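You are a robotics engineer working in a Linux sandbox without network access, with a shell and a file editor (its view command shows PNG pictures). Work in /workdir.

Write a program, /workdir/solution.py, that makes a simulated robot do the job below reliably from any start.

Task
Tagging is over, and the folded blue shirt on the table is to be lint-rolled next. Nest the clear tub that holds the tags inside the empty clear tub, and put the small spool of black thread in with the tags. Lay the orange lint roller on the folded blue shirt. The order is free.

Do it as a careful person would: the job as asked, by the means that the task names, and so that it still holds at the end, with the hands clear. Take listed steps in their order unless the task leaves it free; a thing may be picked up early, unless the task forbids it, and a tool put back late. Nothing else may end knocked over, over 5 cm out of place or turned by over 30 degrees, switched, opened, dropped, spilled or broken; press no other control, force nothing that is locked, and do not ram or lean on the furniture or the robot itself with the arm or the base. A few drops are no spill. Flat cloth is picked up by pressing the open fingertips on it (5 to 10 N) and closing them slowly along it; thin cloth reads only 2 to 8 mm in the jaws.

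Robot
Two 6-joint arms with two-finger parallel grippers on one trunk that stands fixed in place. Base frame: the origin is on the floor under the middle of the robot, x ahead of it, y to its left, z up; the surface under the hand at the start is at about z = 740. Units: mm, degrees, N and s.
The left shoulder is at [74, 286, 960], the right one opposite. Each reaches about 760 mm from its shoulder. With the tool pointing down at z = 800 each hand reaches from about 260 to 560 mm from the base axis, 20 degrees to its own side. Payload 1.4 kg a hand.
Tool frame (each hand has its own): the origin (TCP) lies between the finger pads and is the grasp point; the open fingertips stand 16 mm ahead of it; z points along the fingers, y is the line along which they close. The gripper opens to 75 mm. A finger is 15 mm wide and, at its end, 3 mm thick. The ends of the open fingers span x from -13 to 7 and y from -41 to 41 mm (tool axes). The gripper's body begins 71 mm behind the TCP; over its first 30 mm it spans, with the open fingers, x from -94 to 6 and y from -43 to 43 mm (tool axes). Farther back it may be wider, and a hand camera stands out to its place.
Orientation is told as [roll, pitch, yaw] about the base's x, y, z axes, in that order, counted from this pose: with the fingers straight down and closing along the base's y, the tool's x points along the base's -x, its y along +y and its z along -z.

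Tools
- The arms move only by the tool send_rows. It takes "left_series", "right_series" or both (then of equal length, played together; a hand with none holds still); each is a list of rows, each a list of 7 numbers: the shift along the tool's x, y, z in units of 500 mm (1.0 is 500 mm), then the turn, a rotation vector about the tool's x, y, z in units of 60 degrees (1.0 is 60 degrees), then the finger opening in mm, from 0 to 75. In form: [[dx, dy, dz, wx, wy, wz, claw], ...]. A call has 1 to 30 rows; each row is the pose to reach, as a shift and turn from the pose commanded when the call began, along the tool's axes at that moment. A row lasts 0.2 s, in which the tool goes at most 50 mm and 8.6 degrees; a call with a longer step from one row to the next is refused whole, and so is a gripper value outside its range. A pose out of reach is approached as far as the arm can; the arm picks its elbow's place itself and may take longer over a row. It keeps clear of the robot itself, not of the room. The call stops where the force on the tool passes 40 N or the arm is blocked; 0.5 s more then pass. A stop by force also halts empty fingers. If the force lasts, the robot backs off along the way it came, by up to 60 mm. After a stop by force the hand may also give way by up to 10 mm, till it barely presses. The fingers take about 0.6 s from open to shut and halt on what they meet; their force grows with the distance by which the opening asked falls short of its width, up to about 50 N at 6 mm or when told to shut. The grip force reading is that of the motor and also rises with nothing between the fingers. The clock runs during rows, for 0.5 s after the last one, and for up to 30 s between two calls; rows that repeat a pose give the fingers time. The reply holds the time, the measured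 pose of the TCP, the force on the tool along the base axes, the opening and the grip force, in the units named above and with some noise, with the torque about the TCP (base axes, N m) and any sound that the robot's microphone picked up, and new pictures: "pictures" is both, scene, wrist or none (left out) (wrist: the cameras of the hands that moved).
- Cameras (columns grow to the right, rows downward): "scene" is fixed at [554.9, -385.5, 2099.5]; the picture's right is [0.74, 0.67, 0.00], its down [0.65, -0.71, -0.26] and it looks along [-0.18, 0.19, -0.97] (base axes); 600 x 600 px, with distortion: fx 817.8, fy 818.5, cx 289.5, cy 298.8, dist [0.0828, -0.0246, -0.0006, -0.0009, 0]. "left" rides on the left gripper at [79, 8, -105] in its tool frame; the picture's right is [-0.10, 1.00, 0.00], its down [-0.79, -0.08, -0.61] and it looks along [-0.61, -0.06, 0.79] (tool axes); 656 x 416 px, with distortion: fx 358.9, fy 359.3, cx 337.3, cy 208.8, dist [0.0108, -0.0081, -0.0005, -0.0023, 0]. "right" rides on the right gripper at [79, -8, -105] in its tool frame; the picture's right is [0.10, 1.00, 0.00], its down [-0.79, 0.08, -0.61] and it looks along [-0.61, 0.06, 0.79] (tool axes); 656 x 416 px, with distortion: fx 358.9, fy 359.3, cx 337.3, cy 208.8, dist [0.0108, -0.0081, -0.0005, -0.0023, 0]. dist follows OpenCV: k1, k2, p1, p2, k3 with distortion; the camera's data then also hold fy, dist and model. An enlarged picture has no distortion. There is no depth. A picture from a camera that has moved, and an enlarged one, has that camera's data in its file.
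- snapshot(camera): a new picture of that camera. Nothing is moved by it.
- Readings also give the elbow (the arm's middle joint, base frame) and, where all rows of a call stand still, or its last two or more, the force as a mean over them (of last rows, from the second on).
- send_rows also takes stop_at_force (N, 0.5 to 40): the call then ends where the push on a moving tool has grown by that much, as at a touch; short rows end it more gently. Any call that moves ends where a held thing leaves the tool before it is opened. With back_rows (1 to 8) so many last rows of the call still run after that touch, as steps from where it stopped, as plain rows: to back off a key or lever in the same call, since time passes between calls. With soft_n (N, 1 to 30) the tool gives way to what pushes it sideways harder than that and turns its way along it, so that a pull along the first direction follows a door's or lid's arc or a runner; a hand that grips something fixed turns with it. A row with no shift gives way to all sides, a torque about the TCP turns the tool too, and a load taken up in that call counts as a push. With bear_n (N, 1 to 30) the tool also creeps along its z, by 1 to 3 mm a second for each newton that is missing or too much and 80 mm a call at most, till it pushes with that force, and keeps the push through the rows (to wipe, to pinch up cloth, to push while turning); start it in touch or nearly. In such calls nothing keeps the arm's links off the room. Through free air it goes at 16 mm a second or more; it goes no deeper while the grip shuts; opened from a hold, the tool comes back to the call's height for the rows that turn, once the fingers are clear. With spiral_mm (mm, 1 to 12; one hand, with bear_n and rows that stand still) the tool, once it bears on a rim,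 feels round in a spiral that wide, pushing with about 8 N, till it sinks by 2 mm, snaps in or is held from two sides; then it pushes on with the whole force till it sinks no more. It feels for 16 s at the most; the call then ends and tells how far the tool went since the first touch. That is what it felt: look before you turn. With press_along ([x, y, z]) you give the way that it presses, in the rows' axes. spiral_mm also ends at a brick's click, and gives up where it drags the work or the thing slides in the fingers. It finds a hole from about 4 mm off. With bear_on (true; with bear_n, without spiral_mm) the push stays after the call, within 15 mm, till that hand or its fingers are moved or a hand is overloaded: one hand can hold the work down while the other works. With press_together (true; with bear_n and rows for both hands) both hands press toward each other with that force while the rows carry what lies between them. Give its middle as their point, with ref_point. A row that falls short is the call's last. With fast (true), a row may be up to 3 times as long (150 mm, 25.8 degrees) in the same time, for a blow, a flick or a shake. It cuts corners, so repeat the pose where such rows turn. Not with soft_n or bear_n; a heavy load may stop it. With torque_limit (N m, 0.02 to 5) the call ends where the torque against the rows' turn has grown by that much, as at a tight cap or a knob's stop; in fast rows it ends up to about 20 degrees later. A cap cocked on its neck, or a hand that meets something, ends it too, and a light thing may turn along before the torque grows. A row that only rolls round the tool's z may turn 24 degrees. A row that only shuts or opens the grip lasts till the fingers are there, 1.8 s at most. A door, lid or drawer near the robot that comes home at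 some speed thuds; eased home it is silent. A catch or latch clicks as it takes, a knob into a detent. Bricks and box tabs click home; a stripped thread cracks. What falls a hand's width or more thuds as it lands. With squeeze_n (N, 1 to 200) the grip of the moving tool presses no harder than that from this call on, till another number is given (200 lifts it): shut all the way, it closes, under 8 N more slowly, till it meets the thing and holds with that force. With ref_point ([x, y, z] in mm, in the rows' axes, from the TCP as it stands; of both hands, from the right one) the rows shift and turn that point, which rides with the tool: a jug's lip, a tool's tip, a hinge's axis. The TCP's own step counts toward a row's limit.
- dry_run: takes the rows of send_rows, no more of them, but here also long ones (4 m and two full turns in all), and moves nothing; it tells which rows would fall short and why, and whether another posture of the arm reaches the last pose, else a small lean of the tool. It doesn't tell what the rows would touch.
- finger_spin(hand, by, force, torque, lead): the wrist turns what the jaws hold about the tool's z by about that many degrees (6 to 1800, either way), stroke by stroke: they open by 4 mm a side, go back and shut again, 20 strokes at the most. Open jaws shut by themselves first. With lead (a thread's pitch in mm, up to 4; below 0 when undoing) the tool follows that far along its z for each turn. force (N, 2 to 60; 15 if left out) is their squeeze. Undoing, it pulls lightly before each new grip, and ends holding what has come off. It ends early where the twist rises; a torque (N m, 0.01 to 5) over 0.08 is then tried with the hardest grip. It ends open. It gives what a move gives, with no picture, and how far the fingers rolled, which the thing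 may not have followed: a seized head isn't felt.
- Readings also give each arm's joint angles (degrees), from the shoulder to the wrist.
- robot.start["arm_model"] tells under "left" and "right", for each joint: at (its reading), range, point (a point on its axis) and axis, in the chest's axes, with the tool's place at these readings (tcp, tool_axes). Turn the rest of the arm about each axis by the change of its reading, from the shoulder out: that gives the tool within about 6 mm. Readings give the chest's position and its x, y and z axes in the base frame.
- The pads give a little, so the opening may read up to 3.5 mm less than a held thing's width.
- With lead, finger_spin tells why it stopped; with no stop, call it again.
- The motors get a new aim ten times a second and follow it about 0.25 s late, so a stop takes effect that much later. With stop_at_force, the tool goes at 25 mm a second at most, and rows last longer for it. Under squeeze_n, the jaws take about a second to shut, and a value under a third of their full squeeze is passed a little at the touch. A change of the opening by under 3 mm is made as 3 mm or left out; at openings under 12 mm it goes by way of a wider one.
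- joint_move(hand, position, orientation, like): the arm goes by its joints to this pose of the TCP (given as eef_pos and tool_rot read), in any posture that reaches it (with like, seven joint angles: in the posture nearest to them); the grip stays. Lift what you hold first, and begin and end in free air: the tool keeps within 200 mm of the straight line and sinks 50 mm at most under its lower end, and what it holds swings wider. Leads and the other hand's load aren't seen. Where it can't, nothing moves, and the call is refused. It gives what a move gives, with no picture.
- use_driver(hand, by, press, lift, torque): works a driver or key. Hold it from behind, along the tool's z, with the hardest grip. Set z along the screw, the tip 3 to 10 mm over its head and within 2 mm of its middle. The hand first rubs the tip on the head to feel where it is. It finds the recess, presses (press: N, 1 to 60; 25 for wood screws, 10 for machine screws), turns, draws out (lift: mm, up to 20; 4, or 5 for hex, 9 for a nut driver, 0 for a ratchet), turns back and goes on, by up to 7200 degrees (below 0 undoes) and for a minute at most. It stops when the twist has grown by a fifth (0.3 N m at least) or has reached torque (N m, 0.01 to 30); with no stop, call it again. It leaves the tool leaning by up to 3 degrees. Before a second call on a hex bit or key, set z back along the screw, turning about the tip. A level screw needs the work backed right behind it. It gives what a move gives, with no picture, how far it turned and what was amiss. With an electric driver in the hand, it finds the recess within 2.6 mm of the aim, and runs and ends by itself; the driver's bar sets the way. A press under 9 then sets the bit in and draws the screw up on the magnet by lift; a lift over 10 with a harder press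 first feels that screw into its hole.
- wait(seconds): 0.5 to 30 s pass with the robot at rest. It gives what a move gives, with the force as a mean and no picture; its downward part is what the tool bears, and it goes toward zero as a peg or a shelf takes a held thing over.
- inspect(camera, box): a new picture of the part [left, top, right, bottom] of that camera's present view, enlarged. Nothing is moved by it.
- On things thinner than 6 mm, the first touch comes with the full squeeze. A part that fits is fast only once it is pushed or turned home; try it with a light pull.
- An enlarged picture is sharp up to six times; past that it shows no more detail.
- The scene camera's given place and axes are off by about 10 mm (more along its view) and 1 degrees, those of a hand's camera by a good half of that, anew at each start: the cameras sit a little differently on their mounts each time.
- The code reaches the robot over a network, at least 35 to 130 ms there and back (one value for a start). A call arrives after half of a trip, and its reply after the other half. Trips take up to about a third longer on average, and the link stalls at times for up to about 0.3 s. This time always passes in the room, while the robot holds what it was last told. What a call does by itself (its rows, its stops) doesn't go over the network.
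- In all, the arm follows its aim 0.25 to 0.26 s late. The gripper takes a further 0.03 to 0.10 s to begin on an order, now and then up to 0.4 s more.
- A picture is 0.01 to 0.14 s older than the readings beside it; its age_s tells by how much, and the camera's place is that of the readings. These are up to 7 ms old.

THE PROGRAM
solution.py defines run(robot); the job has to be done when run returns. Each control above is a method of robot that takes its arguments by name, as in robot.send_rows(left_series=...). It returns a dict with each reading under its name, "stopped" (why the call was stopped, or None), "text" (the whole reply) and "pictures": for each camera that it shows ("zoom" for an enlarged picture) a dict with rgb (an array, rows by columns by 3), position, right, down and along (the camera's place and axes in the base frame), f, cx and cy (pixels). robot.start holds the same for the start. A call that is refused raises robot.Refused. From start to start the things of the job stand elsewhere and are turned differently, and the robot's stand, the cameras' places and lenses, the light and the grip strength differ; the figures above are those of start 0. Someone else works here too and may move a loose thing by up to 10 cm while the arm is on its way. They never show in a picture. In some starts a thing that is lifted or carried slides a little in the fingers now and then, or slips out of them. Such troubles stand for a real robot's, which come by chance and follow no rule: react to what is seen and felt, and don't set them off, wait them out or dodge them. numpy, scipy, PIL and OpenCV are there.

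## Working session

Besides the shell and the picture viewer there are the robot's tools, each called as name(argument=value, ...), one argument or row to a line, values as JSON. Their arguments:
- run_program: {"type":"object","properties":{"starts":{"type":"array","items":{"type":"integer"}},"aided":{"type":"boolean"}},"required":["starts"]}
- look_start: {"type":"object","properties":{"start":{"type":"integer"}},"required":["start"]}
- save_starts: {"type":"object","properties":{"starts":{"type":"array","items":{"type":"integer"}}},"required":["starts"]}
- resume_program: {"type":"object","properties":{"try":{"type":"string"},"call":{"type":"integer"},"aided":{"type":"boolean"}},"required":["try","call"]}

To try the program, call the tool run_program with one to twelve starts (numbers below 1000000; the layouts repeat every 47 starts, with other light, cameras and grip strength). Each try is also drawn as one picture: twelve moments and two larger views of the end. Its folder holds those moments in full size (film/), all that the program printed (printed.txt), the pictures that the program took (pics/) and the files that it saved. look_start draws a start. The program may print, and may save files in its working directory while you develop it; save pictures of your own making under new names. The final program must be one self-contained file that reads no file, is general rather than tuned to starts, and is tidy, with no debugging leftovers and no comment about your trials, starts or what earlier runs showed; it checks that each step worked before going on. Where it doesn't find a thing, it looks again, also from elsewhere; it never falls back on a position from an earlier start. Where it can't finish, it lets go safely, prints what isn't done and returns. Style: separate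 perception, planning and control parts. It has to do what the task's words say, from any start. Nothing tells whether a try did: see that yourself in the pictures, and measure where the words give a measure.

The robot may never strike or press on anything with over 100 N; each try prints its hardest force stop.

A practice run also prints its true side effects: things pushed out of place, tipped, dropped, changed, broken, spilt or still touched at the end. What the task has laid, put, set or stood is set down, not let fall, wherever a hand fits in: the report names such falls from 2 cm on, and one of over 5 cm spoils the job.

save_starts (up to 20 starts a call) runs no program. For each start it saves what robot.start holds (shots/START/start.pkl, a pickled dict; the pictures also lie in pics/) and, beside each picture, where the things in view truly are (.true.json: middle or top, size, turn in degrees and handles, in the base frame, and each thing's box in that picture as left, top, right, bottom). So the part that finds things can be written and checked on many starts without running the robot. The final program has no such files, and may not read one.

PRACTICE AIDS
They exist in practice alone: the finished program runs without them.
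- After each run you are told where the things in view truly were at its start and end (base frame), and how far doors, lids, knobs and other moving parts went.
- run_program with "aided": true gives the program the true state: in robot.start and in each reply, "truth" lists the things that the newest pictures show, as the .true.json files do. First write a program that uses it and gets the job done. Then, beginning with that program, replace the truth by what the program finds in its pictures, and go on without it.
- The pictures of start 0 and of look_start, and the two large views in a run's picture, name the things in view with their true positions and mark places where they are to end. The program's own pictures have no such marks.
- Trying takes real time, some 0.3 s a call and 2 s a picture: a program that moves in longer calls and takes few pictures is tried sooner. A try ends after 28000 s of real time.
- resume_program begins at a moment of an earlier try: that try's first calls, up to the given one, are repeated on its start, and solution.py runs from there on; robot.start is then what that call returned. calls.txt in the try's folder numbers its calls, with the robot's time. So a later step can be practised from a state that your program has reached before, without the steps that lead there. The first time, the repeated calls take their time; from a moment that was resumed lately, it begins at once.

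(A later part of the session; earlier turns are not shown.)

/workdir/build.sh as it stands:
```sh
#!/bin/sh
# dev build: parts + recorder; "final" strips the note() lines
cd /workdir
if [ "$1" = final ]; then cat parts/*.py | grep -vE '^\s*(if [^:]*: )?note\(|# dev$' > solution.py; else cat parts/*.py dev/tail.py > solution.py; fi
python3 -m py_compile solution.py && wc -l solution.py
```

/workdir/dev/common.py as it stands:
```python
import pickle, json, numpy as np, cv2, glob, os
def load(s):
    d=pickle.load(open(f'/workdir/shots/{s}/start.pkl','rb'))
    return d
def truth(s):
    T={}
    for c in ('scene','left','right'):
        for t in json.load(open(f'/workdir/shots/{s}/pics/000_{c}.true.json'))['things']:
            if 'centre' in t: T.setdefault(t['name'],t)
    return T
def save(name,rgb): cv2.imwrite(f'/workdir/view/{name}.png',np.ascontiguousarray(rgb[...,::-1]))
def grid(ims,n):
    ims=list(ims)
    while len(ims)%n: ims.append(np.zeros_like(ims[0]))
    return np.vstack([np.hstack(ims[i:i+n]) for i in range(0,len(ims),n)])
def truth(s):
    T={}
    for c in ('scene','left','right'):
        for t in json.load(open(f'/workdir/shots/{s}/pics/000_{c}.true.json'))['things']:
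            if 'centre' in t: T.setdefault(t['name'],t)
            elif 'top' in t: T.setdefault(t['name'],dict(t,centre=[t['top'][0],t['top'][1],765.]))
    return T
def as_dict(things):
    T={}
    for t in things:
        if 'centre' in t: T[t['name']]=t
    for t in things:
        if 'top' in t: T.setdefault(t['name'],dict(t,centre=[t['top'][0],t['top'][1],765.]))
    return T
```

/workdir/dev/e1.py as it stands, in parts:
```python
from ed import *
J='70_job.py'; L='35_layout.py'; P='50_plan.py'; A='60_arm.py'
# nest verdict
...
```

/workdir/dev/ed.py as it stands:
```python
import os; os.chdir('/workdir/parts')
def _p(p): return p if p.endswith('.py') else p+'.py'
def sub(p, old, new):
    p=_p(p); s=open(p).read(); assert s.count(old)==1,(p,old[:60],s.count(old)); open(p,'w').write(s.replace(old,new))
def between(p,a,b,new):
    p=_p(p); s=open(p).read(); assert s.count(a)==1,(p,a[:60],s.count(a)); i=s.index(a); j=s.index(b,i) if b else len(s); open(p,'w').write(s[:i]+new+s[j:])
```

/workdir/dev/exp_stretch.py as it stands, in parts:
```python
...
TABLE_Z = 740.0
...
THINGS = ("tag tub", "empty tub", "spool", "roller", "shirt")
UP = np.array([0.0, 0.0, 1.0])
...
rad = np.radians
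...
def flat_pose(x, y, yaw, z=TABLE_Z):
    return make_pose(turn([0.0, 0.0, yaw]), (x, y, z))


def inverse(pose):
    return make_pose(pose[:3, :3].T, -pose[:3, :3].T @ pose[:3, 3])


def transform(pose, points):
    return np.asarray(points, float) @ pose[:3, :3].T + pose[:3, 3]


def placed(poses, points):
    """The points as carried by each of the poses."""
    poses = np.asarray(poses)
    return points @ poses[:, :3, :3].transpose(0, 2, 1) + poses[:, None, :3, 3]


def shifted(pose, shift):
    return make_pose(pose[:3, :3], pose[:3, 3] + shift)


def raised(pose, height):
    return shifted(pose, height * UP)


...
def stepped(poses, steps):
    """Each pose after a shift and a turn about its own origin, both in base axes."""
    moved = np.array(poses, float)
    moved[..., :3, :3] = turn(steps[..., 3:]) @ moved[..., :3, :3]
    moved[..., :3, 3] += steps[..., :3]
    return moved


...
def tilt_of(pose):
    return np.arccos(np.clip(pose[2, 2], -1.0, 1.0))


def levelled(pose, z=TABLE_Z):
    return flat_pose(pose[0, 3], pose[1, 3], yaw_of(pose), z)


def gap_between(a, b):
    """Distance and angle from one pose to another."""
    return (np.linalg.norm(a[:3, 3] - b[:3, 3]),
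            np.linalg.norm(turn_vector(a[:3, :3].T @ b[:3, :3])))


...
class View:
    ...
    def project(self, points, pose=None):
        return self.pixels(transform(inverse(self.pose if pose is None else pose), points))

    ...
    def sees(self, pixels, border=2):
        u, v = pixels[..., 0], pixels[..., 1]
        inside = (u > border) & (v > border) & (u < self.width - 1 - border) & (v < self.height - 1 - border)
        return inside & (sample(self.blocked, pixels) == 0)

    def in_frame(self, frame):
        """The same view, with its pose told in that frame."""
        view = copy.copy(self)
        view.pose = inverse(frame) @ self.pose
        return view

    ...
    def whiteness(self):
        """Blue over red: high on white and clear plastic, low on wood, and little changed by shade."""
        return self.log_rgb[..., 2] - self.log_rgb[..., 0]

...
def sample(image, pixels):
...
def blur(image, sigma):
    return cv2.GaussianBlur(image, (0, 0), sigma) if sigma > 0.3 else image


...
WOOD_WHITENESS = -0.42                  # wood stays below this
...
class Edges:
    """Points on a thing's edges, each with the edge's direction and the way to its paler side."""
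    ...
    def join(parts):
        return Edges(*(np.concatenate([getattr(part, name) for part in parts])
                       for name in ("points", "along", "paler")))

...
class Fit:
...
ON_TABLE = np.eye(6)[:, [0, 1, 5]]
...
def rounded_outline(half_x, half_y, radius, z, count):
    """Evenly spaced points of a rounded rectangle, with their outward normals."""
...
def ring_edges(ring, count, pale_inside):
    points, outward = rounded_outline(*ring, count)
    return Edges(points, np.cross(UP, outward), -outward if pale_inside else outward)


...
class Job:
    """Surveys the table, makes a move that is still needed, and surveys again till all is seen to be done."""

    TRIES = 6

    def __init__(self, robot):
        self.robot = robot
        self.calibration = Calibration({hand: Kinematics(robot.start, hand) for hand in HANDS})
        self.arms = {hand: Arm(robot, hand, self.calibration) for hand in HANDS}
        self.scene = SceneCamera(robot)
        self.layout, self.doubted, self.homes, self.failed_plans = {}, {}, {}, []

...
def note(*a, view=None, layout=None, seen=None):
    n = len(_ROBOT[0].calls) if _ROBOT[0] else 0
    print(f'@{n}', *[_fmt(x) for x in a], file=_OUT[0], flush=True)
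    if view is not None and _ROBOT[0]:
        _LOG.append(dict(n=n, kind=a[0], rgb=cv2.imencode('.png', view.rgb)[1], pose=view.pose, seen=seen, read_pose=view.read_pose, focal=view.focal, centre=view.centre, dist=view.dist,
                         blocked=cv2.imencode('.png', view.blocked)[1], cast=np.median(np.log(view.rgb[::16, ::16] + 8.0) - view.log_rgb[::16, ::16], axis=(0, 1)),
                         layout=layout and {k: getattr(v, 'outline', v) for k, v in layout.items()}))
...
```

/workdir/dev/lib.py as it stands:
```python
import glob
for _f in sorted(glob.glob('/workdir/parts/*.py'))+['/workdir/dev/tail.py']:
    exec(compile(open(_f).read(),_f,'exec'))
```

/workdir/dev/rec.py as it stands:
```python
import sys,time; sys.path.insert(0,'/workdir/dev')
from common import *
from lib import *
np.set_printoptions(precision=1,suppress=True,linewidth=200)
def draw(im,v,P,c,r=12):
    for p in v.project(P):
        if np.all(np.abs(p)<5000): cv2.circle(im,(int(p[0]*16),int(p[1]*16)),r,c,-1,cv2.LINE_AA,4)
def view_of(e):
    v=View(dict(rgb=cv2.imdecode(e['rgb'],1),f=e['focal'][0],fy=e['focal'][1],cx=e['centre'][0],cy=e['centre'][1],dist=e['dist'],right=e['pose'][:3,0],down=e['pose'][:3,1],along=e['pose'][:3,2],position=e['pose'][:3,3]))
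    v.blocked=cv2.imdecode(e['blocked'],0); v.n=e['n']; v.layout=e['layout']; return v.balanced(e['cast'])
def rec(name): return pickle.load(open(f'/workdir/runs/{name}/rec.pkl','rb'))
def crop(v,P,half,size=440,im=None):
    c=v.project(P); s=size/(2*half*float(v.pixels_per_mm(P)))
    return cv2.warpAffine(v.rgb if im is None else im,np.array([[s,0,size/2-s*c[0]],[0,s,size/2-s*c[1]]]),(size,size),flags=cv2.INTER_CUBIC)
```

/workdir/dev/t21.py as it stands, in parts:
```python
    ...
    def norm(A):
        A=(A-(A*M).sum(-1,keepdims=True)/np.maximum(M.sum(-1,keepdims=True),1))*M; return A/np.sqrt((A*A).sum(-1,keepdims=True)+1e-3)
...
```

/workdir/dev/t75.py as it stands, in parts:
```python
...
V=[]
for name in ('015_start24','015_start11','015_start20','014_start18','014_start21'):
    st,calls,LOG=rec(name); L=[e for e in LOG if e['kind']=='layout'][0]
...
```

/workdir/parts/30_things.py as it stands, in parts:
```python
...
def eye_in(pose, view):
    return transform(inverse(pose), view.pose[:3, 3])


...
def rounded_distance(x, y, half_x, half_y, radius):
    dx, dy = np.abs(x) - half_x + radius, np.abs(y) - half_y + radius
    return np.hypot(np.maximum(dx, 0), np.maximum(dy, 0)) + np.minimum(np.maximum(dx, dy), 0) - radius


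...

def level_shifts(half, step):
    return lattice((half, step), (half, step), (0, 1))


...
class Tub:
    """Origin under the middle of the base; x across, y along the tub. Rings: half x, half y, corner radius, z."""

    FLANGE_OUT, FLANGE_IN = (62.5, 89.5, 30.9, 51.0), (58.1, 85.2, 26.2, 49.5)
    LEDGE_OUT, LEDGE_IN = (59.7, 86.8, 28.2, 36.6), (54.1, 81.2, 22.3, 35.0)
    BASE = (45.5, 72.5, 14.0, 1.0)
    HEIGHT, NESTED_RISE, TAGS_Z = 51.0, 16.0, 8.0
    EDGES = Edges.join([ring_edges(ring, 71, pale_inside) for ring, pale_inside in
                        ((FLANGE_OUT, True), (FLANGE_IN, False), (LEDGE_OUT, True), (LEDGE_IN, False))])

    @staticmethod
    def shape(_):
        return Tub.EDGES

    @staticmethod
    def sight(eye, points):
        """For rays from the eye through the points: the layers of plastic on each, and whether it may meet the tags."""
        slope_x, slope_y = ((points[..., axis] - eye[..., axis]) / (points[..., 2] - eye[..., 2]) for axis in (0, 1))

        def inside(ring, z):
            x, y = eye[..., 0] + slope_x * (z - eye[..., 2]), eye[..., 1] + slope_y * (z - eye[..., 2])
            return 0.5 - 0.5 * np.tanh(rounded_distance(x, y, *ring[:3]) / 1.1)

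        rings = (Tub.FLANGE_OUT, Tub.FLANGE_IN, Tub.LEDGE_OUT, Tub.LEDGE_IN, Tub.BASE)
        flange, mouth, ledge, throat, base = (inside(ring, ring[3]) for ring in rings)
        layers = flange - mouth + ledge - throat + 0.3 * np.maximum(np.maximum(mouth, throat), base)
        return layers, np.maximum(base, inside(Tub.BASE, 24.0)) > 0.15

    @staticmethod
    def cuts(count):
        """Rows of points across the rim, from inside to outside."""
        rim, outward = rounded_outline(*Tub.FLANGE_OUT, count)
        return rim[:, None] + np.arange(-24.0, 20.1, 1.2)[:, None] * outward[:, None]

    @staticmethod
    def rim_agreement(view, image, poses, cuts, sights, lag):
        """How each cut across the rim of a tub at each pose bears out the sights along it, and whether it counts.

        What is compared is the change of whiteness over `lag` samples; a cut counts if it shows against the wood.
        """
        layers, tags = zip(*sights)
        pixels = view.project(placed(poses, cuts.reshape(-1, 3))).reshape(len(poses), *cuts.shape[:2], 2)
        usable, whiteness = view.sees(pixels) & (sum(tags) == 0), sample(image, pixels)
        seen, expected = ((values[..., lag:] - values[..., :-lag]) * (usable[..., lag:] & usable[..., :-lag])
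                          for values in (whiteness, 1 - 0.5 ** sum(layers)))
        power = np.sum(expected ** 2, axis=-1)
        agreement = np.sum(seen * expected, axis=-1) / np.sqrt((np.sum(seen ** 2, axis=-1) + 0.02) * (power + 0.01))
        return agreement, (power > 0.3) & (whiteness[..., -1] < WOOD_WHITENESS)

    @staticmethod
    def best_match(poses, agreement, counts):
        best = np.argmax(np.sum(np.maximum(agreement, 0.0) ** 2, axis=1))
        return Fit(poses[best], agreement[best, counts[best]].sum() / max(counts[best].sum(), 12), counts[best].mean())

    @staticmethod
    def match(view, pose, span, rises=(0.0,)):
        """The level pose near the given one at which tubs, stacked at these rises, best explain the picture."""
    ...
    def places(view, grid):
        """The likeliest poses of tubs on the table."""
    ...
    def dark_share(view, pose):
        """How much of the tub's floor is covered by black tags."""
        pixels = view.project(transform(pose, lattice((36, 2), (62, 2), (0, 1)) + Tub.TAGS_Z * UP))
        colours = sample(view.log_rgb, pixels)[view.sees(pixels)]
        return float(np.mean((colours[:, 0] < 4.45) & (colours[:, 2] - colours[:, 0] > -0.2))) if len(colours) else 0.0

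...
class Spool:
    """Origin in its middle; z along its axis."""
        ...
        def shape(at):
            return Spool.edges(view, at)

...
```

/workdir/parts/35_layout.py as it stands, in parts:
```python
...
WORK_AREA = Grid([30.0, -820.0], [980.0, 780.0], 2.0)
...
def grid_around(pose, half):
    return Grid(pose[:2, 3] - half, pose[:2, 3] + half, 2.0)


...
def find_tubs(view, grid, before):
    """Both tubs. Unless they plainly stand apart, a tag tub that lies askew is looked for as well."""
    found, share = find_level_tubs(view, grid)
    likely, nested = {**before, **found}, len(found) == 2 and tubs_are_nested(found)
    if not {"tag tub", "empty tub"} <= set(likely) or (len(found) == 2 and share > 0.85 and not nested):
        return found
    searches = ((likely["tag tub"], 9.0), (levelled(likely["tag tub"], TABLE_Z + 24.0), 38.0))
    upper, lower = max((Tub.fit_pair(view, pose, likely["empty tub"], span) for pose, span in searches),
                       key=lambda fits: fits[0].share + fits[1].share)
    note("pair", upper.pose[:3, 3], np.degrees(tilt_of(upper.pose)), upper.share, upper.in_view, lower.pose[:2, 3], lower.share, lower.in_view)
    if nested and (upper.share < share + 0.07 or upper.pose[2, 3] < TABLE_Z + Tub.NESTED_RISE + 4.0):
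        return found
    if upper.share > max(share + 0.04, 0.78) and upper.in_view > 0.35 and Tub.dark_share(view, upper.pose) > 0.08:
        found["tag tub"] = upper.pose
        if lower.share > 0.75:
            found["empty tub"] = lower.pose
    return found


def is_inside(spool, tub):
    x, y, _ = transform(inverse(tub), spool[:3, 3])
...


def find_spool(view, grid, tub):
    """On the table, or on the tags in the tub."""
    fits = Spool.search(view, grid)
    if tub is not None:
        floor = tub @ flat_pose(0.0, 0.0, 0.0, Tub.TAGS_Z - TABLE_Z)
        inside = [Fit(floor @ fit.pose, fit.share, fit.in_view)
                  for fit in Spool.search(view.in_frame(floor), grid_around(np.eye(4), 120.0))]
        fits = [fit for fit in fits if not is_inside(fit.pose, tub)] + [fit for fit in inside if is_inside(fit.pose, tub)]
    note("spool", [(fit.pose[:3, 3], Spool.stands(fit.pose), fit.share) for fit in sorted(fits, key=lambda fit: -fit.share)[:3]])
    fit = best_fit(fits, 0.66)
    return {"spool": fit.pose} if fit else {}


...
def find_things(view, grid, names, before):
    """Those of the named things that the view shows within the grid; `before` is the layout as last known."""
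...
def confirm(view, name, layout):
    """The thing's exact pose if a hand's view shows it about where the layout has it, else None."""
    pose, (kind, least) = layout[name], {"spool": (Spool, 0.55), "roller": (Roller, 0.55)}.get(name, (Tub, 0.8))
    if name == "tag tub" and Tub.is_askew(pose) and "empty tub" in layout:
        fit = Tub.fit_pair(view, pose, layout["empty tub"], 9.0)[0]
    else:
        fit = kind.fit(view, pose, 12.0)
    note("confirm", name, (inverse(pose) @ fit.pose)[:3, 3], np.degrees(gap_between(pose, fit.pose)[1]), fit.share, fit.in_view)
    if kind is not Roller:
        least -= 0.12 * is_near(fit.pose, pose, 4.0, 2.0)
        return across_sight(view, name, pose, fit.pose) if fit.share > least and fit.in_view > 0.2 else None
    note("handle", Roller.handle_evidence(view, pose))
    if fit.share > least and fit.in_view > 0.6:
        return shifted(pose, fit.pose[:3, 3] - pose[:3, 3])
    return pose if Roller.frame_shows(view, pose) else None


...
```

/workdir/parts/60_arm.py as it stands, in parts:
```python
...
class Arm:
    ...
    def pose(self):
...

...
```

```bash
cd /workdir/dev; cat > /tmp/e6.py <<'EOF'
import sys; sys.path.insert(0,'/workdir/dev')
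from ed import *
between('30_things','''    @staticmethod
    def fit_pair(view, upper, lower, span):''','''    @staticmethod
    def is_askew(pose):''','''    @staticmethod
    def rested(uppers, lowers):
        """Each upper tub, raised or sunk till it just touches the table or the lower tub."""
        x, y, z = np.moveaxis(placed(np.linalg.inv(lowers) @ uppers, Tub.UNDERSIDE), -1, 0)
        tops = np.interp(-rounded_distance(x, y, *Tub.FLANGE_OUT[:3]), *Tub.PROFILE)
        poses = uppers.copy()
        poses[:, 2, 3] += (tops - z).max(axis=1)
        return poses

    @staticmethod
    def fit_pair(view, upper, lower, span, seed=0):
        """Fits two tubs at once: one on the table near `lower`, and one with tags that rests at any slant near `upper`."""
        image, rim = blur(view.whiteness(), 0.7), flat_pose(0.0, 0.0, 0.0, Tub.HEIGHT)

        def varied(pose, steps):
            return stepped(np.tile(pose @ rim, (len(steps), 1, 1)), steps) @ inverse(rim)

        def agreements(steps, cuts, lag):
            lowers = varied(lower, (ON_TABLE @ steps[6:]).T)
            uppers = Tub.rested(varied(upper, steps[:6].T), lowers)
            uppers[:, 2, 3] += steps[2]
            for poses in (uppers, lowers):
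                (layers, tags), (lower_layers, _) = (
                    Tub.sight(placed(frames, view.pose[None, :3, 3])[:, None].astype(np.float32),
                              placed(frames @ poses, cuts.reshape(-1, 3)).reshape(-1, *cuts.shape).astype(np.float32))
                    for frames in np.linalg.inv([uppers, lowers]))
                yield (poses, *Tub.rim_agreement(view, image, poses, cuts, [(layers + lower_layers, tags)], lag))

        def misfit(steps):
            return sum(np.mean(np.where(counts, 1 - np.maximum(agreement, 0.0) ** 2, 0.4), axis=1)
                       for _, agreement, counts in agreements(steps, Tub.cuts(24), 4))

        spans = np.array([span, span, 4.0, *rad([0.8, 0.8, 0.55]) * span, 0.45 * span, 0.45 * span, rad(0.3) * span])
        best = differential_evolution(misfit, np.stack([-spans, spans], axis=1), maxiter=150, atol=0.004, tol=0.0, seed=seed,
                                      mutation=(0.4, 0.9), recombination=0.9, polish=False, updating="deferred", vectorized=True)
        note("  de", best.fun, best.nit)
        return [Tub.best_match(*parts) for parts in agreements(best.x[:, None], Tub.cuts(48), 3)]

''')
sub('30_things','''    EDGES = Edges.join([ring_edges(ring, 71,''','''    PROFILE = (0.0, 0.5, 4.0, 5.5, 9.0, 17.5), (0.0, 51.0, 51.0, 36.0, 35.0, 1.5)      # way in from the rim, height
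    UNDERSIDE = np.vstack([rounded_outline(*ring, 110)[0] for ring in (*np.linspace(BASE, LEDGE_IN, 6), LEDGE_OUT, FLANGE_OUT)]) - UP
    EDGES = Edges.join([ring_edges(ring, 71,''')
EOF
python3 /tmp/e6.py; cat > t76.py <<'EOF'
# reliability of fit_pair on recorded heaps
from rec import *
import lib
from multiprocessing import Pool
CASES=[('015_start17',111),('015_start17',217),('012_start6',124),('012_start5',163),('014_start6',128),('015_start24',127)]
def one(case):
    name,n=case; E=[e for e in rec(name)[2] if e['kind']=='layout']; e=min(E,key=lambda e:abs(e['n']-n)); v=view_of(e); L=e['layout']; out=[]
    for seed in range(int(sys.argv[1])):
        r=np.random.default_rng(seed); t=time.time()
        up=stepped(levelled(L['tag tub'],764.),r.uniform(-1,1,6)*[20,20,0,0,0,.15]); lo=stepped(L['empty tub'],r.uniform(-1,1,6)*[4,4,0,0,0,.03])
        a,b=Tub.fit_pair(v,up,lo,38.,seed)
        out.append(f"{name}@{e['n']} {a.pose[:3,3]} tilt {np.degrees(tilt_of(a.pose)):.1f} sh {a.share:.2f} {a.in_view:.2f} lo {b.pose[:2,3]} {b.share:.2f} {b.in_view:.2f} {time.time()-t:.0f}s")
    return '\n'.join(out)
if __name__=='__main__': print('\n'.join(Pool(2).map(one,CASES,1)))
EOF
time python3 t76.py 5 | grep -v '^ *de'; grep -n "note" lib.py
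```

```text
@0   de 0.29 50
@0   de 0.76 59
@0   de 0.39 50
@0   de 1.08 66
@0   de 0.38 59
@0   de 0.29 60
@0   de 0.39 49
@0   de 0.30 69
@0   de 0.38 40
@0   de 0.95 42
@0   de 0.56 43
@0   de 0.14 43
@0   de 0.58 39
@0   de 0.84 34
@0   de 0.57 35
@0   de 0.14 36
@0   de 0.69 32
@0   de 0.14 44
@0   de 0.57 57
@0   de 0.13 39
@0   de 0.14 50
@0   de 0.69 49
@0   de 0.80 18
@0   de 0.13 44
@0   de 0.69 48
@0   de 0.13 48
@0   de 0.43 48
@0   de 0.80 42
@0   de 0.75 43
@0   de 0.14 50
015_start17@111 [461.8  50.7 780.5] tilt 18.4 sh 0.94 0.73 lo [457.3  86.2] 0.94 0.81 2s
015_start17@111 [504.2 123.6 810.8] tilt 31.5 sh 0.02 0.42 lo [455.2  96.5] 0.27 0.44 3s
015_start17@111 [462.5  50.1 782.7] tilt 18.6 sh 0.94 0.73 lo [457.2  86.1] 0.94 0.83 2s
015_start17@111 [459.2  52.8 774.1] tilt 17.2 sh 0.94 0.71 lo [457.3  86.1] 0.94 0.85 3s
015_start17@111 [511.6  42.5 816.1] tilt 26.6 sh 0.28 0.33 lo [447.7  75.4] 0.41 0.67 2s
015_start17@217 [481.6   3.2 812.8] tilt 36.9 sh 0.33 0.38 lo [455.5  76. ] 0.80 0.71 3s
015_start17@217 [452.7  37.8 779. ] tilt 22.9 sh 0.95 0.56 lo [455.5  76. ] 0.93 0.75 2s
015_start17@217 [456.4  34.7 790.2] tilt 23.9 sh 0.94 0.58 lo [455.5  75.8] 0.93 0.75 3s
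015_start17@217 [452.7  37.7 778.9] tilt 22.9 sh 0.94 0.56 lo [455.6  76. ] 0.93 0.75 2s
015_start17@217 [457.   34.5 791.6] tilt 24.1 sh 0.94 0.58 lo [455.5  75.9] 0.93 0.75 2s
012_start6@124 [514.9  -8.9 831. ] tilt 34.8 sh 0.16 0.21 lo [503.7 126. ] 0.90 0.77 2s
012_start6@124 [517.9 -12.8 831.1] tilt 33.2 sh 0.36 0.19 lo [503.6 125.9] 0.90 0.77 2s
012_start6@124 [519.9   4.8 807.1] tilt 30.1 sh 0.28 0.21 lo [503.6 126.1] 0.87 0.75 2s
012_start6@124 [545.8  23.3 812.4] tilt 30.8 sh 0.23 0.48 lo [503.5 125.9] 0.88 0.81 2s
012_start6@124 [521.4 -31.2 813.8] tilt 35.4 sh 0.22 0.25 lo [503.7 126. ] 0.91 0.81 3s
012_start5@163 [370.2 105.8 762.4] tilt 7.5 sh 0.93 1.00 lo [363.7 111.3] 0.93 1.00 2s
012_start5@163 [310.5 121.1 833.3] tilt 37.5 sh -0.05 0.25 lo [365.7 109.8] 0.77 0.69 2s
012_start5@163 [370.8 106.2 764.5] tilt 7.9 sh 0.93 1.00 lo [363.8 111.3] 0.93 1.00 2s
012_start5@163 [370.  105.7 763.1] tilt 7.6 sh 0.93 1.00 lo [363.8 111.5] 0.93 1.00 2s
012_start5@163 [370.7 105.9 761.9] tilt 8.0 sh 0.93 1.00 lo [363.6 111.2] 0.94 1.00 2s
014_start6@125 [536.5  78.2 766.6] tilt 8.0 sh 0.95 1.00 lo [533.1  85.7] 0.95 1.00 2s
014_start6@125 [537.   77.8 768. ] tilt 8.6 sh 0.94 1.00 lo [533.2  85.7] 0.95 1.00 2s
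014_start6@125 [536.9  77.6 768. ] tilt 8.6 sh 0.95 1.00 lo [533.2  85.8] 0.95 1.00 2s
014_start6@125 [485.1  57.9 806. ] tilt 28.7 sh 0.40 0.44 lo [537.   86.7] 0.70 0.71 2s
014_start6@125 [536.6  78.3 765.3] tilt 7.9 sh 0.95 1.00 lo [533.   85.8] 0.95 1.00 2s
015_start24@127 [396.3 111.7 814.9] tilt 31.8 sh 0.82 0.27 lo [348.6 139.2] 0.78 0.40 2s
015_start24@127 [349.3 202.8 820.2] tilt 24.7 sh 0.00 0.02 lo [354.7 136.7] 0.74 0.46 1s
015_start24@127 [403.4 116.  808.8] tilt 35.4 sh 0.84 0.25 lo [348.9 138.3] 0.71 0.42 2s
015_start24@127 [357.6 136.2 759.1] tilt 4.4 sh 0.91 0.69 lo [355.6 136.5] 0.90 0.73 2s
015_start24@127 [400.1 113.1 815.4] tilt 34.5 sh 0.76 0.25 lo [348.5 138.6] 0.72 0.42 2s
real	0m32.932s
user	1m4.172s
sys	0m0.504s
```

```bash
cd /workdir/dev; python3 - <<'EOF'
import sys; sys.path.insert(0,'/workdir/dev')
from ed import *
sub('30_things','** 2, 0.4), axis=1)','** 2, OPT[0]), axis=1)')
sub('30_things','maxiter=150,','strategy=OPT[1], popsize=OPT[2], maxiter=250,')
sub('30_things','Tub.cuts(24), 4))','Tub.cuts(24), OPT[3]))')
EOF
cat > t76.py <<'EOF'
# reliability of fit_pair on recorded heaps
from rec import *
import lib
from multiprocessing import Pool
CASES=[('015_start17',111,(461,51)),('015_start17',217,(455,36)),('012_start6',124,(562,-7)),('012_start5',163,(370,106)),('014_start6',128,(537,78)),('015_start24',127,(356,137))]
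G=Tub.fit_pair.__globals__; G['note']=lambda *a,**k:None
def one(case):
    name,n,true=case; E=[e for e in rec(name)[2] if e['kind']=='layout']; e=min(E,key=lambda e:abs(e['n']-n)); v=view_of(e); L=e['layout']; out=[]
    for opt in eval(sys.argv[2]):
      G['OPT']=opt; ok=0; t=time.time(); bad=[0]
      for seed in range(int(sys.argv[1])):
        r=np.random.default_rng(seed)
        up=stepped(levelled(L['tag tub'],764.),r.uniform(-1,1,6)*[20,20,0,0,0,.15]); lo=stepped(L['empty tub'],r.uniform(-1,1,6)*[4,4,0,0,0,.03])
        a,b=Tub.fit_pair(v,up,lo,38.,seed); good=np.linalg.norm(a.pose[:2,3]-true)<6 and a.share>0.88; ok+=good
        if not good: bad.append(a.share)
      out.append('%d/%.2f/%.0fs'%(ok,max(bad),(time.time()-t)/int(sys.argv[1])))
    return f'{name}@{n} '+'  '.join(out)
if __name__=='__main__': print('\n'.join(Pool(2).map(one,CASES,1)))
EOF
time python3 t76.py 6 "[(1.0,'best1bin',15,4),(0.85,'best1bin',15,4),(1.0,'best1bin',15,6),(1.0,'randtobest1bin',15,4),(1.0,'randtobest1bin',15,6),(1.0,'best1bin',30,6)]"
```

```text
015_start17@111 1/0.84/3s  0/0.85/2s  0/0.81/2s  0/0.85/3s  0/0.81/2s  1/0.81/4s
015_start17@217 0/0.69/2s  2/0.83/2s  0/0.67/1s  0/0.66/2s  0/0.67/2s  0/0.67/3s
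012_start6@124 5/0.55/2s  3/0.56/2s  3/0.55/2s  4/0.52/3s  2/0.56/3s  6/0.00/4s
012_start5@163 6/0.00/1s  6/0.00/1s  6/0.00/1s  6/0.00/2s  6/0.00/2s  6/0.00/3s
014_start6@128 6/0.00/1s  6/0.00/1s  6/0.00/1s  6/0.00/2s  6/0.00/2s  5/0.79/3s
015_start24@127 2/0.86/2s  5/0.87/2s  0/0.88/2s  5/0.76/3s  0/0.85/2s  0/0.88/4s
real	4m17.807s
user	7m52.331s
sys	0m1.903s
```

```bash
cd /workdir/dev; python3 - <<'EOF'
import sys; sys.path.insert(0,'/workdir/dev')
from ed import *
between('30_things','''    @staticmethod
    def fit_pair(view, upper, lower, span, seed=0):''','''    @staticmethod
    def is_askew(pose):''','''    @staticmethod
    def fit_pair(view, upper, lower, span, seed=0):
        """Fits two tubs at once: one on the table near `lower`, and one with tags that rests at any slant near `upper`."""
        image, rim = blur(view.whiteness(), 0.7), flat_pose(0.0, 0.0, 0.0, Tub.HEIGHT)

        def varied(pose, steps):
            return stepped(np.tile(pose @ rim, (len(steps), 1, 1)), steps) @ inverse(rim)

        def sights(steps, cuts):
            """For the upper and then the lower tub: its poses, and the sights of both tubs along its cuts."""
            lowers = varied(lower, (ON_TABLE @ steps[6:]).T)
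            uppers = Tub.rested(varied(upper, steps[:6].T), lowers)
            uppers[:, 2, 3] += steps[2]
            for poses in (uppers, lowers):
                (layers, tags), (lower_layers, _) = (
                    Tub.sight(placed(frames, view.pose[None, :3, 3])[:, None].astype(np.float32),
                              placed(frames @ poses, cuts.reshape(-1, 3)).reshape(-1, *cuts.shape).astype(np.float32))
                    for frames in np.linalg.inv([uppers, lowers]))
                yield poses, [(layers, tags), (lower_layers, False)]

        def misfit(steps):
            """Each tub is credited only with its own part of what the two explain."""
            cuts, total, lag = Tub.cuts(24), 0.0, OPT[3]
            for index, (poses, both) in enumerate(sights(steps, cuts)):
                pixels = view.project(placed(poses, cuts.reshape(-1, 3))).reshape(len(poses), *cuts.shape[:2], 2)
                usable, layers = view.sees(pixels) & ~both[0][1], both[0][0] + both[1][0]
                expected = 1 - 0.5 ** layers
                seen, expected, own = ((values[..., lag:] - values[..., :-lag]) * (usable[..., lag:] & usable[..., :-lag])
                                       for values in (sample(image, pixels) / OPT[0], expected, expected * both[index][0] / (layers + 0.01)))
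                total += np.sum(own * (expected - 2 * np.clip(seen, -OPT[4], OPT[4])), axis=2).mean(axis=1)
            return total

        spans = np.array([span, span, 4.0, *rad([0.8, 0.8, 0.55]) * span, 0.45 * span, 0.45 * span, rad(0.3) * span])
        best = differential_evolution(misfit, np.stack([-spans, spans], axis=1), strategy=OPT[1], popsize=OPT[2], maxiter=250, tol=0.005, seed=seed,
                                      mutation=(0.4, 0.9), recombination=0.9, polish=False, updating="deferred", vectorized=True)
        OPT.append(best.fun)
        return [Tub.best_match(poses, *Tub.rim_agreement(view, image, poses, Tub.cuts(48), both, 3))
                for poses, both in sights(best.x[:, None], Tub.cuts(48))]

''')
EOF
cat > t77.py <<'EOF'
from rec import *
for name in ('015_start17','012_start6','012_start5','014_start6','015_start24','015_start11','015_start20'):
    E=[e for e in rec(name)[2] if e['kind']=='layout']; v=view_of(E[0]); p=E[0]['layout']['empty tub']; cuts=Tub.cuts(48)
    l,t=Tub.sight(eye_in(p,v),cuts); w=sample(blur(v.whiteness(),.7),v.project(transform(p,cuts))); e=1-0.5**l; ok=w[:,-1]<WOOD_WHITENESS
    dw,de=(w[ok,4:]-w[ok,:-4]),(e[ok,4:]-e[ok,:-4]); print(name,(dw*de).sum()/(de*de).sum(),np.median(w[ok,-1]))
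EOF
python3 t77.py; sed -i "s/G\['OPT'\]=opt; ok=0/G['OPT']=list(opt); goods=[0]; bads=[0]; ok=0/; s/if not good: bad.append(a.share)/(goods if good else bads).append(G['OPT'][-1])/; s/'%d\/%.2f\/%.0fs'%(ok,max(bad),/'%d:%.2f\/%.2f:%.0fs'%(ok,-min(goods),-min(bads),/" t76.py;  time python3 t76.py 6 "[(0.7,'best1bin',15,4,0.7),(0.5,'best1bin',15,4,0.7),(0.5,'best1bin',15,4,2.),(0.5,'best1bin',30,4,0.7),(0.5,'randtobest1bin',15,4,0.7)]"
```

```text
015_start17 0.814230372620571 -0.67414093
012_start6 0.9877947954417408 -0.68211555
012_start5 0.8224493696997827 -0.62509114
014_start6 0.9878371667231246 -0.6820043
015_start24 0.8251959666238823 -0.63934666
015_start11 0.7834727326482203 -0.65170926
015_start20 0.9749210109714295 -0.70843244
015_start17@111 4:2.55/2.17:2s  2:3.62/2.87:2s  4:4.46/4.08:2s  6:3.64/0.00:4s  5:3.63/2.22:3s
015_start17@217 6:2.70/0.00:2s  5:3.84/2.35:2s  6:4.75/0.00:2s  6:3.85/0.00:4s  6:3.84/0.00:2s
012_start6@124 6:4.45/0.00:2s  4:5.73/4.19:2s  4:7.74/5.85:2s  5:5.72/4.18:4s  6:5.72/0.00:2s
012_start5@163 6:2.11/0.00:2s  6:2.94/0.00:1s  6:4.10/0.00:2s  6:2.94/0.00:3s  6:2.94/0.00:2s
014_start6@128 6:2.51/0.00:2s  6:3.28/0.00:2s  5:5.02/3.64:2s  6:3.28/0.00:3s  6:3.28/0.00:2s
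015_start24@127 6:1.80/0.00:2s  5:2.54/1.55:2s  6:3.49/0.00:2s  6:2.54/0.00:4s  5:2.54/1.55:2s
real	3m33.356s
user	6m36.951s
sys	0m4.611s
```

```bash
cd /workdir/dev; python3 - <<'EOF'
import sys; sys.path.insert(0,'/workdir/dev')
from ed import *
between('30_things','''    @staticmethod
    def fit_pair(view, upper, lower, span, seed=0):''','''    @staticmethod
    def is_askew(pose):''','''    @staticmethod
    def pair_sights(view, uppers, lowers, cuts):
        """For the upper and then the lower tubs: their poses, and the sights of both along their cuts."""
        for poses in (uppers, lowers):
            upper, (layers, _) = (
                Tub.sight(placed(frames, view.pose[None, :3, 3])[:, None].astype(np.float32),
                          placed(frames @ poses, cuts.reshape(-1, 3)).reshape(-1, *cuts.shape).astype(np.float32))
                for frames in np.linalg.inv([uppers, lowers]))
            yield poses, (upper, (layers, False))

    @staticmethod
    def pair_misfit(view, image, uppers, lowers):
        """How badly pairs of tubs explain the whiteness; each tub is credited only with its own part of it."""
        cuts, total = Tub.cuts(24), 0.0
        for index, (poses, sights) in enumerate(Tub.pair_sights(view, uppers, lowers, cuts)):
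            pixels = view.project(placed(poses, cuts.reshape(-1, 3))).reshape(len(poses), *cuts.shape[:2], 2)
            usable, layers = view.sees(pixels) & ~sights[0][1], sights[0][0] + sights[1][0]
            whiteness = 1 - 0.5 ** layers
            seen, expected, own = (changes(values, usable, 4) for values in
                                   (sample(image, pixels) / 0.7, whiteness, whiteness * sights[index][0] / (layers + 0.01)))
            total += np.sum(own * (expected - 2 * np.clip(seen, -0.7, 0.7)), axis=2).mean(axis=1)
        return total

    @staticmethod
    def fit_pair(view, guesses, lower, span):
        """Fits two tubs at once: one on the table near `lower`, and one with tags that rests at any slant near a guess."""
        image, rim = blur(view.whiteness(), 0.7), flat_pose(0.0, 0.0, 0.0, Tub.HEIGHT)

        def pairs(steps, guess):
            uppers, lowers = (stepped(np.tile(pose @ rim, (steps.shape[1], 1, 1)), step.T) @ inverse(rim)
                              for pose, step in ((guess, steps[:6]), (lower, ON_TABLE @ steps[6:])))
            uppers = Tub.rested(uppers, lowers)
            uppers[:, 2, 3] += steps[2]
            return uppers, lowers

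        def search(guess, seed):
            found = differential_evolution(lambda steps: Tub.pair_misfit(view, image, *pairs(steps, guess)),
                                           np.stack([-spans, spans], axis=1), strategy="randtobest1bin", maxiter=200,
                                           tol=0.003, mutation=(0.4, 0.9), recombination=0.9, seed=seed, polish=False,
                                           updating="deferred", vectorized=True)
            return found.fun, pairs(found.x[:, None], guess)

        spans = np.array([span, span, 4.0, *rad([0.8, 0.8, 0.6]) * span, 0.45 * span, 0.45 * span, rad(0.3) * span])
        misfit, best = min((search(guess, seed) for guess in guesses for seed in range(2)), key=lambda found: found[0])
        Tub.misfit = misfit  # dev
        return [Tub.best_match(poses, *Tub.rim_agreement(view, image, poses, Tub.cuts(48), sights, 3))
                for poses, sights in Tub.pair_sights(view, *best, Tub.cuts(48))]

''')
between('30_things','''        seen, expected = ((values[..., lag:] - values''','''        power = np.sum(expected''','''        seen, expected = (changes(values, usable, lag) for values in (whiteness, 1 - 0.5 ** sum(layers)))
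''')
sub('30_things','''def level_shifts(half, step):''','''def changes(values, usable, lag):
    """The change along the last axis over `lag` samples, where both are usable."""
    return (values[..., lag:] - values[..., :-lag]) * (usable[..., lag:] & usable[..., :-lag])


def level_shifts(half, step):''')
EOF
cat > t78.py <<'EOF'
# level nest against pair fit, on the last survey of each run
from rec import *
import glob
from multiprocessing import Pool
G=Tub.fit_pair.__globals__; G['note']=lambda *a,**k:None
def one(name):
    E=[e for e in rec(name)[2] if e['kind']=='layout']; e=E[-1]; v=view_of(e); L=e['layout']
    if 'empty tub' not in L or 'tag tub' not in L or gap_between(L['empty tub'],L['tag tub'])[0]>80: return name+' -'
    nest=Tub.match(v,L['empty tub'],12.,(0.,16.)); m=Tub.pair_misfit(v,blur(v.whiteness(),.7),raised(nest.pose,16.)[None],nest.pose[None])[0]
    a,b=Tub.fit_pair(v,[nest.pose],nest.pose,38.); r=transform(inverse(b.pose),raised(a.pose,0)[:3,3]); c=transform(inverse(b.pose)@a.pose,[0,0,36.])
    return f"{name} level {nest.share:.2f} {-m:.2f} | pair {a.share:.2f} {-Tub.misfit:.2f} gain {Tub.misfit/m:.2f} rel {r} ledge {c[:2]} tilt {np.degrees(tilt_of(a.pose)):.1f}"
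if __name__=='__main__':
    names=[d.split('/')[-1] for d in sorted(glob.glob('/workdir/runs/0*')) if '010'<=d.split('/')[-1]<'016' and os.path.exists(d+'/rec.pkl')]
    print('\n'.join(Pool(2).map(one,names,1)))
EOF
time python3 t78.py
```

```text
010_start1 level 0.78 1.65 | pair 0.90 2.73 gain 1.66 rel [-2.5  7.2 29.7] ledge [-2.5  2.1] tilt 8.1
010_start2 level 0.89 2.58 | pair 0.92 3.13 gain 1.21 rel [-0.1 -1.1 19.8] ledge [-0.  -0.1] tilt 1.6
010_start3 level 0.91 2.06 | pair 0.93 2.11 gain 1.02 rel [ 1.9 -0.6 15.4] ledge [ 0.9 -0. ] tilt 1.8
011_start1 level 0.88 2.22 | pair 0.91 2.41 gain 1.09 rel [-0.5 -4.8 21.7] ledge [-1.1 -2.1] tilt 4.3
011_start10 level 0.89 1.94 | pair 0.95 2.32 gain 1.19 rel [-1.2 -2.3 16.7] ledge [-0.2 -2.1] tilt 1.7
011_start14 level 0.92 2.53 | pair 0.93 2.63 gain 1.04 rel [ 1.2 -1.9 20.7] ledge [ 0.3 -1.2] tilt 1.7
011_start3 level 0.90 2.10 | pair 0.93 2.18 gain 1.04 rel [ 2.1  0.8 13.9] ledge [2.1 1.3] tilt 0.7
012_start12 level 0.90 2.68 | pair 0.91 2.85 gain 1.06 rel [-2.5 -1.2 18. ] ledge [-1.7 -0.9] tilt 1.5
012_start16 level 0.86 1.85 | pair 0.90 2.13 gain 1.15 rel [ 0.  -0.4 15.5] ledge [ 1.6 -1.1] tilt 2.7
012_start26 level 0.90 1.87 | pair 0.93 2.11 gain 1.13 rel [ 2.2 -0.4 13.4] ledge [ 2.2 -1.1] tilt 1.1
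012_start31 level 0.93 2.55 | pair 0.91 2.61 gain 1.03 rel [ 1.9 -0.7 13.5] ledge [ 1.8 -0.1] tilt 1.0
012_start38 level 0.93 2.57 | pair 0.94 2.70 gain 1.05 rel [ 0.8  1.  13.7] ledge [1.1 1.8] tilt 1.2
012_start5 level 0.92 2.01 | pair 0.94 2.11 gain 1.05 rel [ 5.6 -6.2 22. ] ledge [ 4.  -2.2] tilt 6.9
012_start6 -
012_start9 level 0.94 2.30 | pair 0.95 2.37 gain 1.03 rel [-0.6 -1.5 15.8] ledge [ 0.7 -0.5] tilt 2.4
013_start11 level 0.93 2.21 | pair 0.94 2.28 gain 1.03 rel [ 0.2 -0.2 11.7] ledge [ 0.3 -0.3] tilt 0.1
013_start13 level 0.89 2.03 | pair 0.94 2.31 gain 1.14 rel [ 1.2 -0.3 19.7] ledge [0.6 1.3] tilt 2.8
013_start15 level 0.87 1.40 | pair 0.84 1.63 gain 1.17 rel [-8.3  0.8 25.9] ledge [-0.9  0.4] tilt 11.9
013_start17 level 0.91 1.74 | pair 0.95 1.92 gain 1.10 rel [-0.5 -0.3 15.3] ledge [-1.4 -0.4] tilt 1.4
013_start18 level 0.91 1.46 | pair 0.90 1.58 gain 1.08 rel [ 1.   3.4 21.8] ledge [1.1 0.2] tilt 5.1
013_start38 level 0.86 2.67 | pair 0.94 3.03 gain 1.13 rel [ 1.8  0.8 15.4] ledge [2.1 1.1] tilt 0.7
013_start6 -
013_start8 level 0.94 0.46 | pair 0.88 0.59 gain 1.27 rel [ 8.1  5.5 30.7] ledge [0.7 0.7] tilt 14.2
014_start11 level 0.88 1.45 | pair 0.91 1.62 gain 1.12 rel [-2.1  0.4 15.4] ledge [-0.   0.3] tilt 3.4
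014_start18 level 0.91 1.62 | pair 0.91 1.74 gain 1.07 rel [ 0.4  3.9 21. ] ledge [0.7 0.7] tilt 5.1
014_start19 level 0.95 1.99 | pair 0.94 2.12 gain 1.06 rel [-4.9  0.8 20.1] ledge [-0.   0.9] tilt 7.8
014_start20 level 0.92 2.42 | pair 0.94 2.54 gain 1.05 rel [ 0.1  0.7 14.9] ledge [0.8 0.2] tilt 1.4
014_start21 level 0.90 2.51 | pair 0.93 3.02 gain 1.20 rel [ 1.3 -0.2 17.2] ledge [2.1 0.3] tilt 1.4
014_start6 level 0.92 2.52 | pair 0.95 2.65 gain 1.05 rel [-0.5 -0.9 19.2] ledge [-1.5  1.5] tilt 4.2
015_start11 level 0.91 1.60 | pair 0.91 1.76 gain 1.10 rel [ 0.5  0.9 13.9] ledge [1.5 1.3] tilt 1.7
015_start17 level 0.59 0.35 | pair 0.94 2.70 gain 7.76 rel [ -5.5 -39.2  43.7] ledge [ -6.8 -24.9] tilt 23.5
015_start20 level 0.94 2.69 | pair 0.94 2.91 gain 1.08 rel [ 0.4  1.4 17.5] ledge [0.9 1.2] tilt 1.0
015_start22 level 0.90 1.85 | pair 0.91 1.94 gain 1.05 rel [ 4.8 -4.4 30.5] ledge [ 3.4 -3.4] tilt 2.7
015_start23 level 0.93 2.01 | pair 0.94 2.08 gain 1.03 rel [ 2.3 -0.6 18.9] ledge [0.8 0.9] tilt 3.4
015_start24 level 0.84 1.39 | pair 0.91 1.81 gain 1.31 rel [-0.7 -0.2 17.6] ledge [ 1.8 -0.1] tilt 4.0
real	1m25.270s
user	2m43.446s
sys	0m2.233s
```

```bash
cd /workdir/dev; python3 - <<'EOF'
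import sys; sys.path.insert(0,'/workdir/dev')
from ed import *
sub('30_things','''        misfit, best = min((search(guess, seed) for guess in guesses for seed in range(2)), key=lambda found: found[0])
        Tub.misfit = misfit  # dev
''','''        best = min((search(guess, seed) for guess in guesses for seed in range(2)), key=lambda found: found[0])[1]
''')
between('35_layout','''    searches = ((likely["tag tub"], 9.0)''','''    note("pair",''','''    guesses = [levelled(likely["tag tub"])]
    if not nested:
        guesses += [pose for pose in Tub.places(view, grid) if Tub.dark_share(view, pose) > 0.08]
    upper, lower = Tub.fit_pair(view, guesses, likely["empty tub"], 38.0)
''')
sub('35_layout','TABLE_Z + Tub.NESTED_RISE + 4.0):','TABLE_Z + Tub.NESTED_RISE + 6.0):')
sub('35_layout','Tub.fit_pair(view, pose, layout["empty tub"], 9.0)[0]','Tub.fit_pair(view, [pose], layout["empty tub"], 9.0)[0]')
EOF
cat > t79.py <<'EOF'
# heaps: survey, then the wrist looks that followed
from rec import *
for name,n,looks in (('015_start17',161,(164,186,190)),('015_start17',217,()),('012_start6',124,range(125,175)),('010_start1',999,())):
    LOG=rec(name)[2]; E=[e for e in LOG if e['kind']=='layout']; i=int(np.argmin([abs(e['n']-n) for e in E])); v=view_of(E[i]); t=time.time()
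    before={k:p for k,p in E[i-1]['layout'].items() if k!='shirt'}; before.setdefault('tag tub',E[i]['layout']['tag tub'])
    if name=='012_start6': before['tag tub']=stepped(levelled(E[i]['layout']['tag tub']),np.array([30,-45,0,0,0,.2]))
    L=find_things(v,WORK_AREA,THINGS[:3],before); print(name,{k:p[:3,3] for k,p in L.items()},'%.0fs'%(time.time()-t))
    for e in LOG:
        if e['kind']=='look' and e['n'] in looks: print(e['n'],e['pose'][:3,3]); confirm(view_of(e),'tag tub',L)
EOF
python3 t79.py | cut -c1-200
```

```text
@0 tubs ()
@0 pair [460.6 52.0 777.1] 17.2 0.94 0.69 [457.3 86.2] 0.95 0.83
@0 spool (([433.5 129.1 754.0] False 0.63) ([440.4 121.1 778.1] False 0.61) ([340.8 -549.2 754.0] False 0.46))
015_start17 {'tag tub': array([460.6,  52. , 777.1]), 'empty tub': array([457.3,  86.2, 740. ])} 32s
164 [361.3 150.1 981.2]
@0 confirm tag tub [-0.4 0.6 1.6] 2.54 0.94 0.56
@0 sight 48.1 [-0.7 0.9 1.3]
186 [363.  175.1 970.3]
@0 confirm tag tub [-0.4 0.1 0.4] 0.89 0.96 0.56
@0 sight 42.7 [-0.2 0.3 0.3]
190 [363.2 177.6 947.1]
@0 confirm tag tub [0.5 -5.5 -1.5] 4.4 0.92 0.62
@0 sight 39.2 [1.7 -2.6 -2.5]
@0 tubs (((tag tub) [455.5 76.0] 0.77 0.92))
@0 pair [453.3 37.5 780.3] 23.1 0.94 0.56 [455.5 75.9] 0.93 0.75
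@0 spool (([429.5 116.2 754.0] False 0.71) ([478.4 26.7 811.0] False 0.50) ([434.8 110.2 772.2] False 0.49))
015_start17 {'tag tub': array([453.3,  37.5, 780.3]), 'empty tub': array([455.5,  75.9, 740. ]), 'spool': array([429.5, 116.2, 754. ])} 33s
@0 tubs (((empty tub) [503.5 126.0] 0.95 0.83))
@0 pair [561.7 -6.9 767.3] 22.1 0.91 0.90 [503.7 126.0] 0.92 0.83
@0 spool (([619.5 -61.8 770.3] True 0.69) ([617.8 -59.4 763.7] False 0.45) ([571.8 -14.0 794.8] True 0.44))
012_start6 {'empty tub': array([503.7, 126. , 740. ]), 'tag tub': array([561.7,  -6.9, 767.3]), 'spool': array([619.5, -61.8, 770.3])} 30s
126 [ 544.4 -208.7  898.6]
@0 confirm tag tub [0.8 2.5 0.9] 2.97 0.86 0.44
@0 sight 19.9 [-0.0 -2.4 0.9]
147 [ 239.3 -284.7 1030.3]
@0 confirm tag tub [2.8 -0.8 7.3] 5.5 0.50 0.17
150 [ 523.2 -323.5  979.3]
@0 confirm tag tub [-0.8 -3.6 8.3] 6.9 0.77 0.21
153 [ 520.9 -329.7  925.2]
@0 confirm tag tub [-9.6 -12.2 1.4] 9.1 0.07 0.02
160 [ 520.6 -330.3  893.8]
@0 confirm tag tub [-5.0 14.4 6.4] 9.7 0.00 0.00
@0 tubs (((tag tub) [538.0 271.0] 0.75 0.83) ((empty tub tag tub) [537.0 271.5] 0.78 0.83) ((empty tub) [291.5 -501.5] 0.76 0.31))
@0 pair [532.7 276.6 769.7] 8.1 0.90 1.00 [538.1 271.2] 0.89 0.85
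@0 spool (([542.6 265.9 797.2] True 1.11) ([508.5 306.2 804.6] True 0.41) ([392.9 -454.7 754.0] False 0.41))
010_start1 {'tag tub': array([532.7, 276.6, 769.7]), 'empty tub': array([538.1, 271.2, 740. ]), 'spool': array([542.6, 265.9, 797.2])} 32s
```

```bash
cd /workdir/dev; python3 - <<'EOF'
import sys; sys.path.insert(0,'/workdir/dev')
from ed import *
between('35_layout','def find_spool(view, grid, tub):','    note("spool",','''def seen_through(view, tub, spool):
    """The spool's pose; if the view shows it within the tub's outline, moved along the line of sight onto the tags."""
    eye, place = transform(inverse(tub), [view.pose[:3, 3], spool[:3, 3]])
    share = (Tub.TAGS_Z + Spool.RADIUS - place[2]) / (eye[2] - place[2])
    on_tags = shifted(spool, share * (view.pose[:3, 3] - spool[:3, 3]))
    return on_tags if is_inside(on_tags, tub) else spool


def find_spool(view, grid, tub):
    """On the table, or on the tags in the tub."""
    fits = Spool.search(view, grid)
    if tub is not None:
        floor = tub @ flat_pose(0.0, 0.0, 0.0, Tub.TAGS_Z - TABLE_Z)
        inside = [Fit(floor @ fit.pose, fit.share, fit.in_view)
                  for fit in Spool.search(view.in_frame(floor), grid_around(np.eye(4), 120.0))]
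        fits = [Fit(seen_through(view, tub, fit.pose), fit.share - 0.05, fit.in_view) for fit in fits]
        fits += [fit for fit in inside if is_inside(fit.pose, tub)]
''')
sub('70_job','TRIES = 6','TRIES = 9')
EOF
cd ..; ./build.sh
```

```text
2575 solution.py
```

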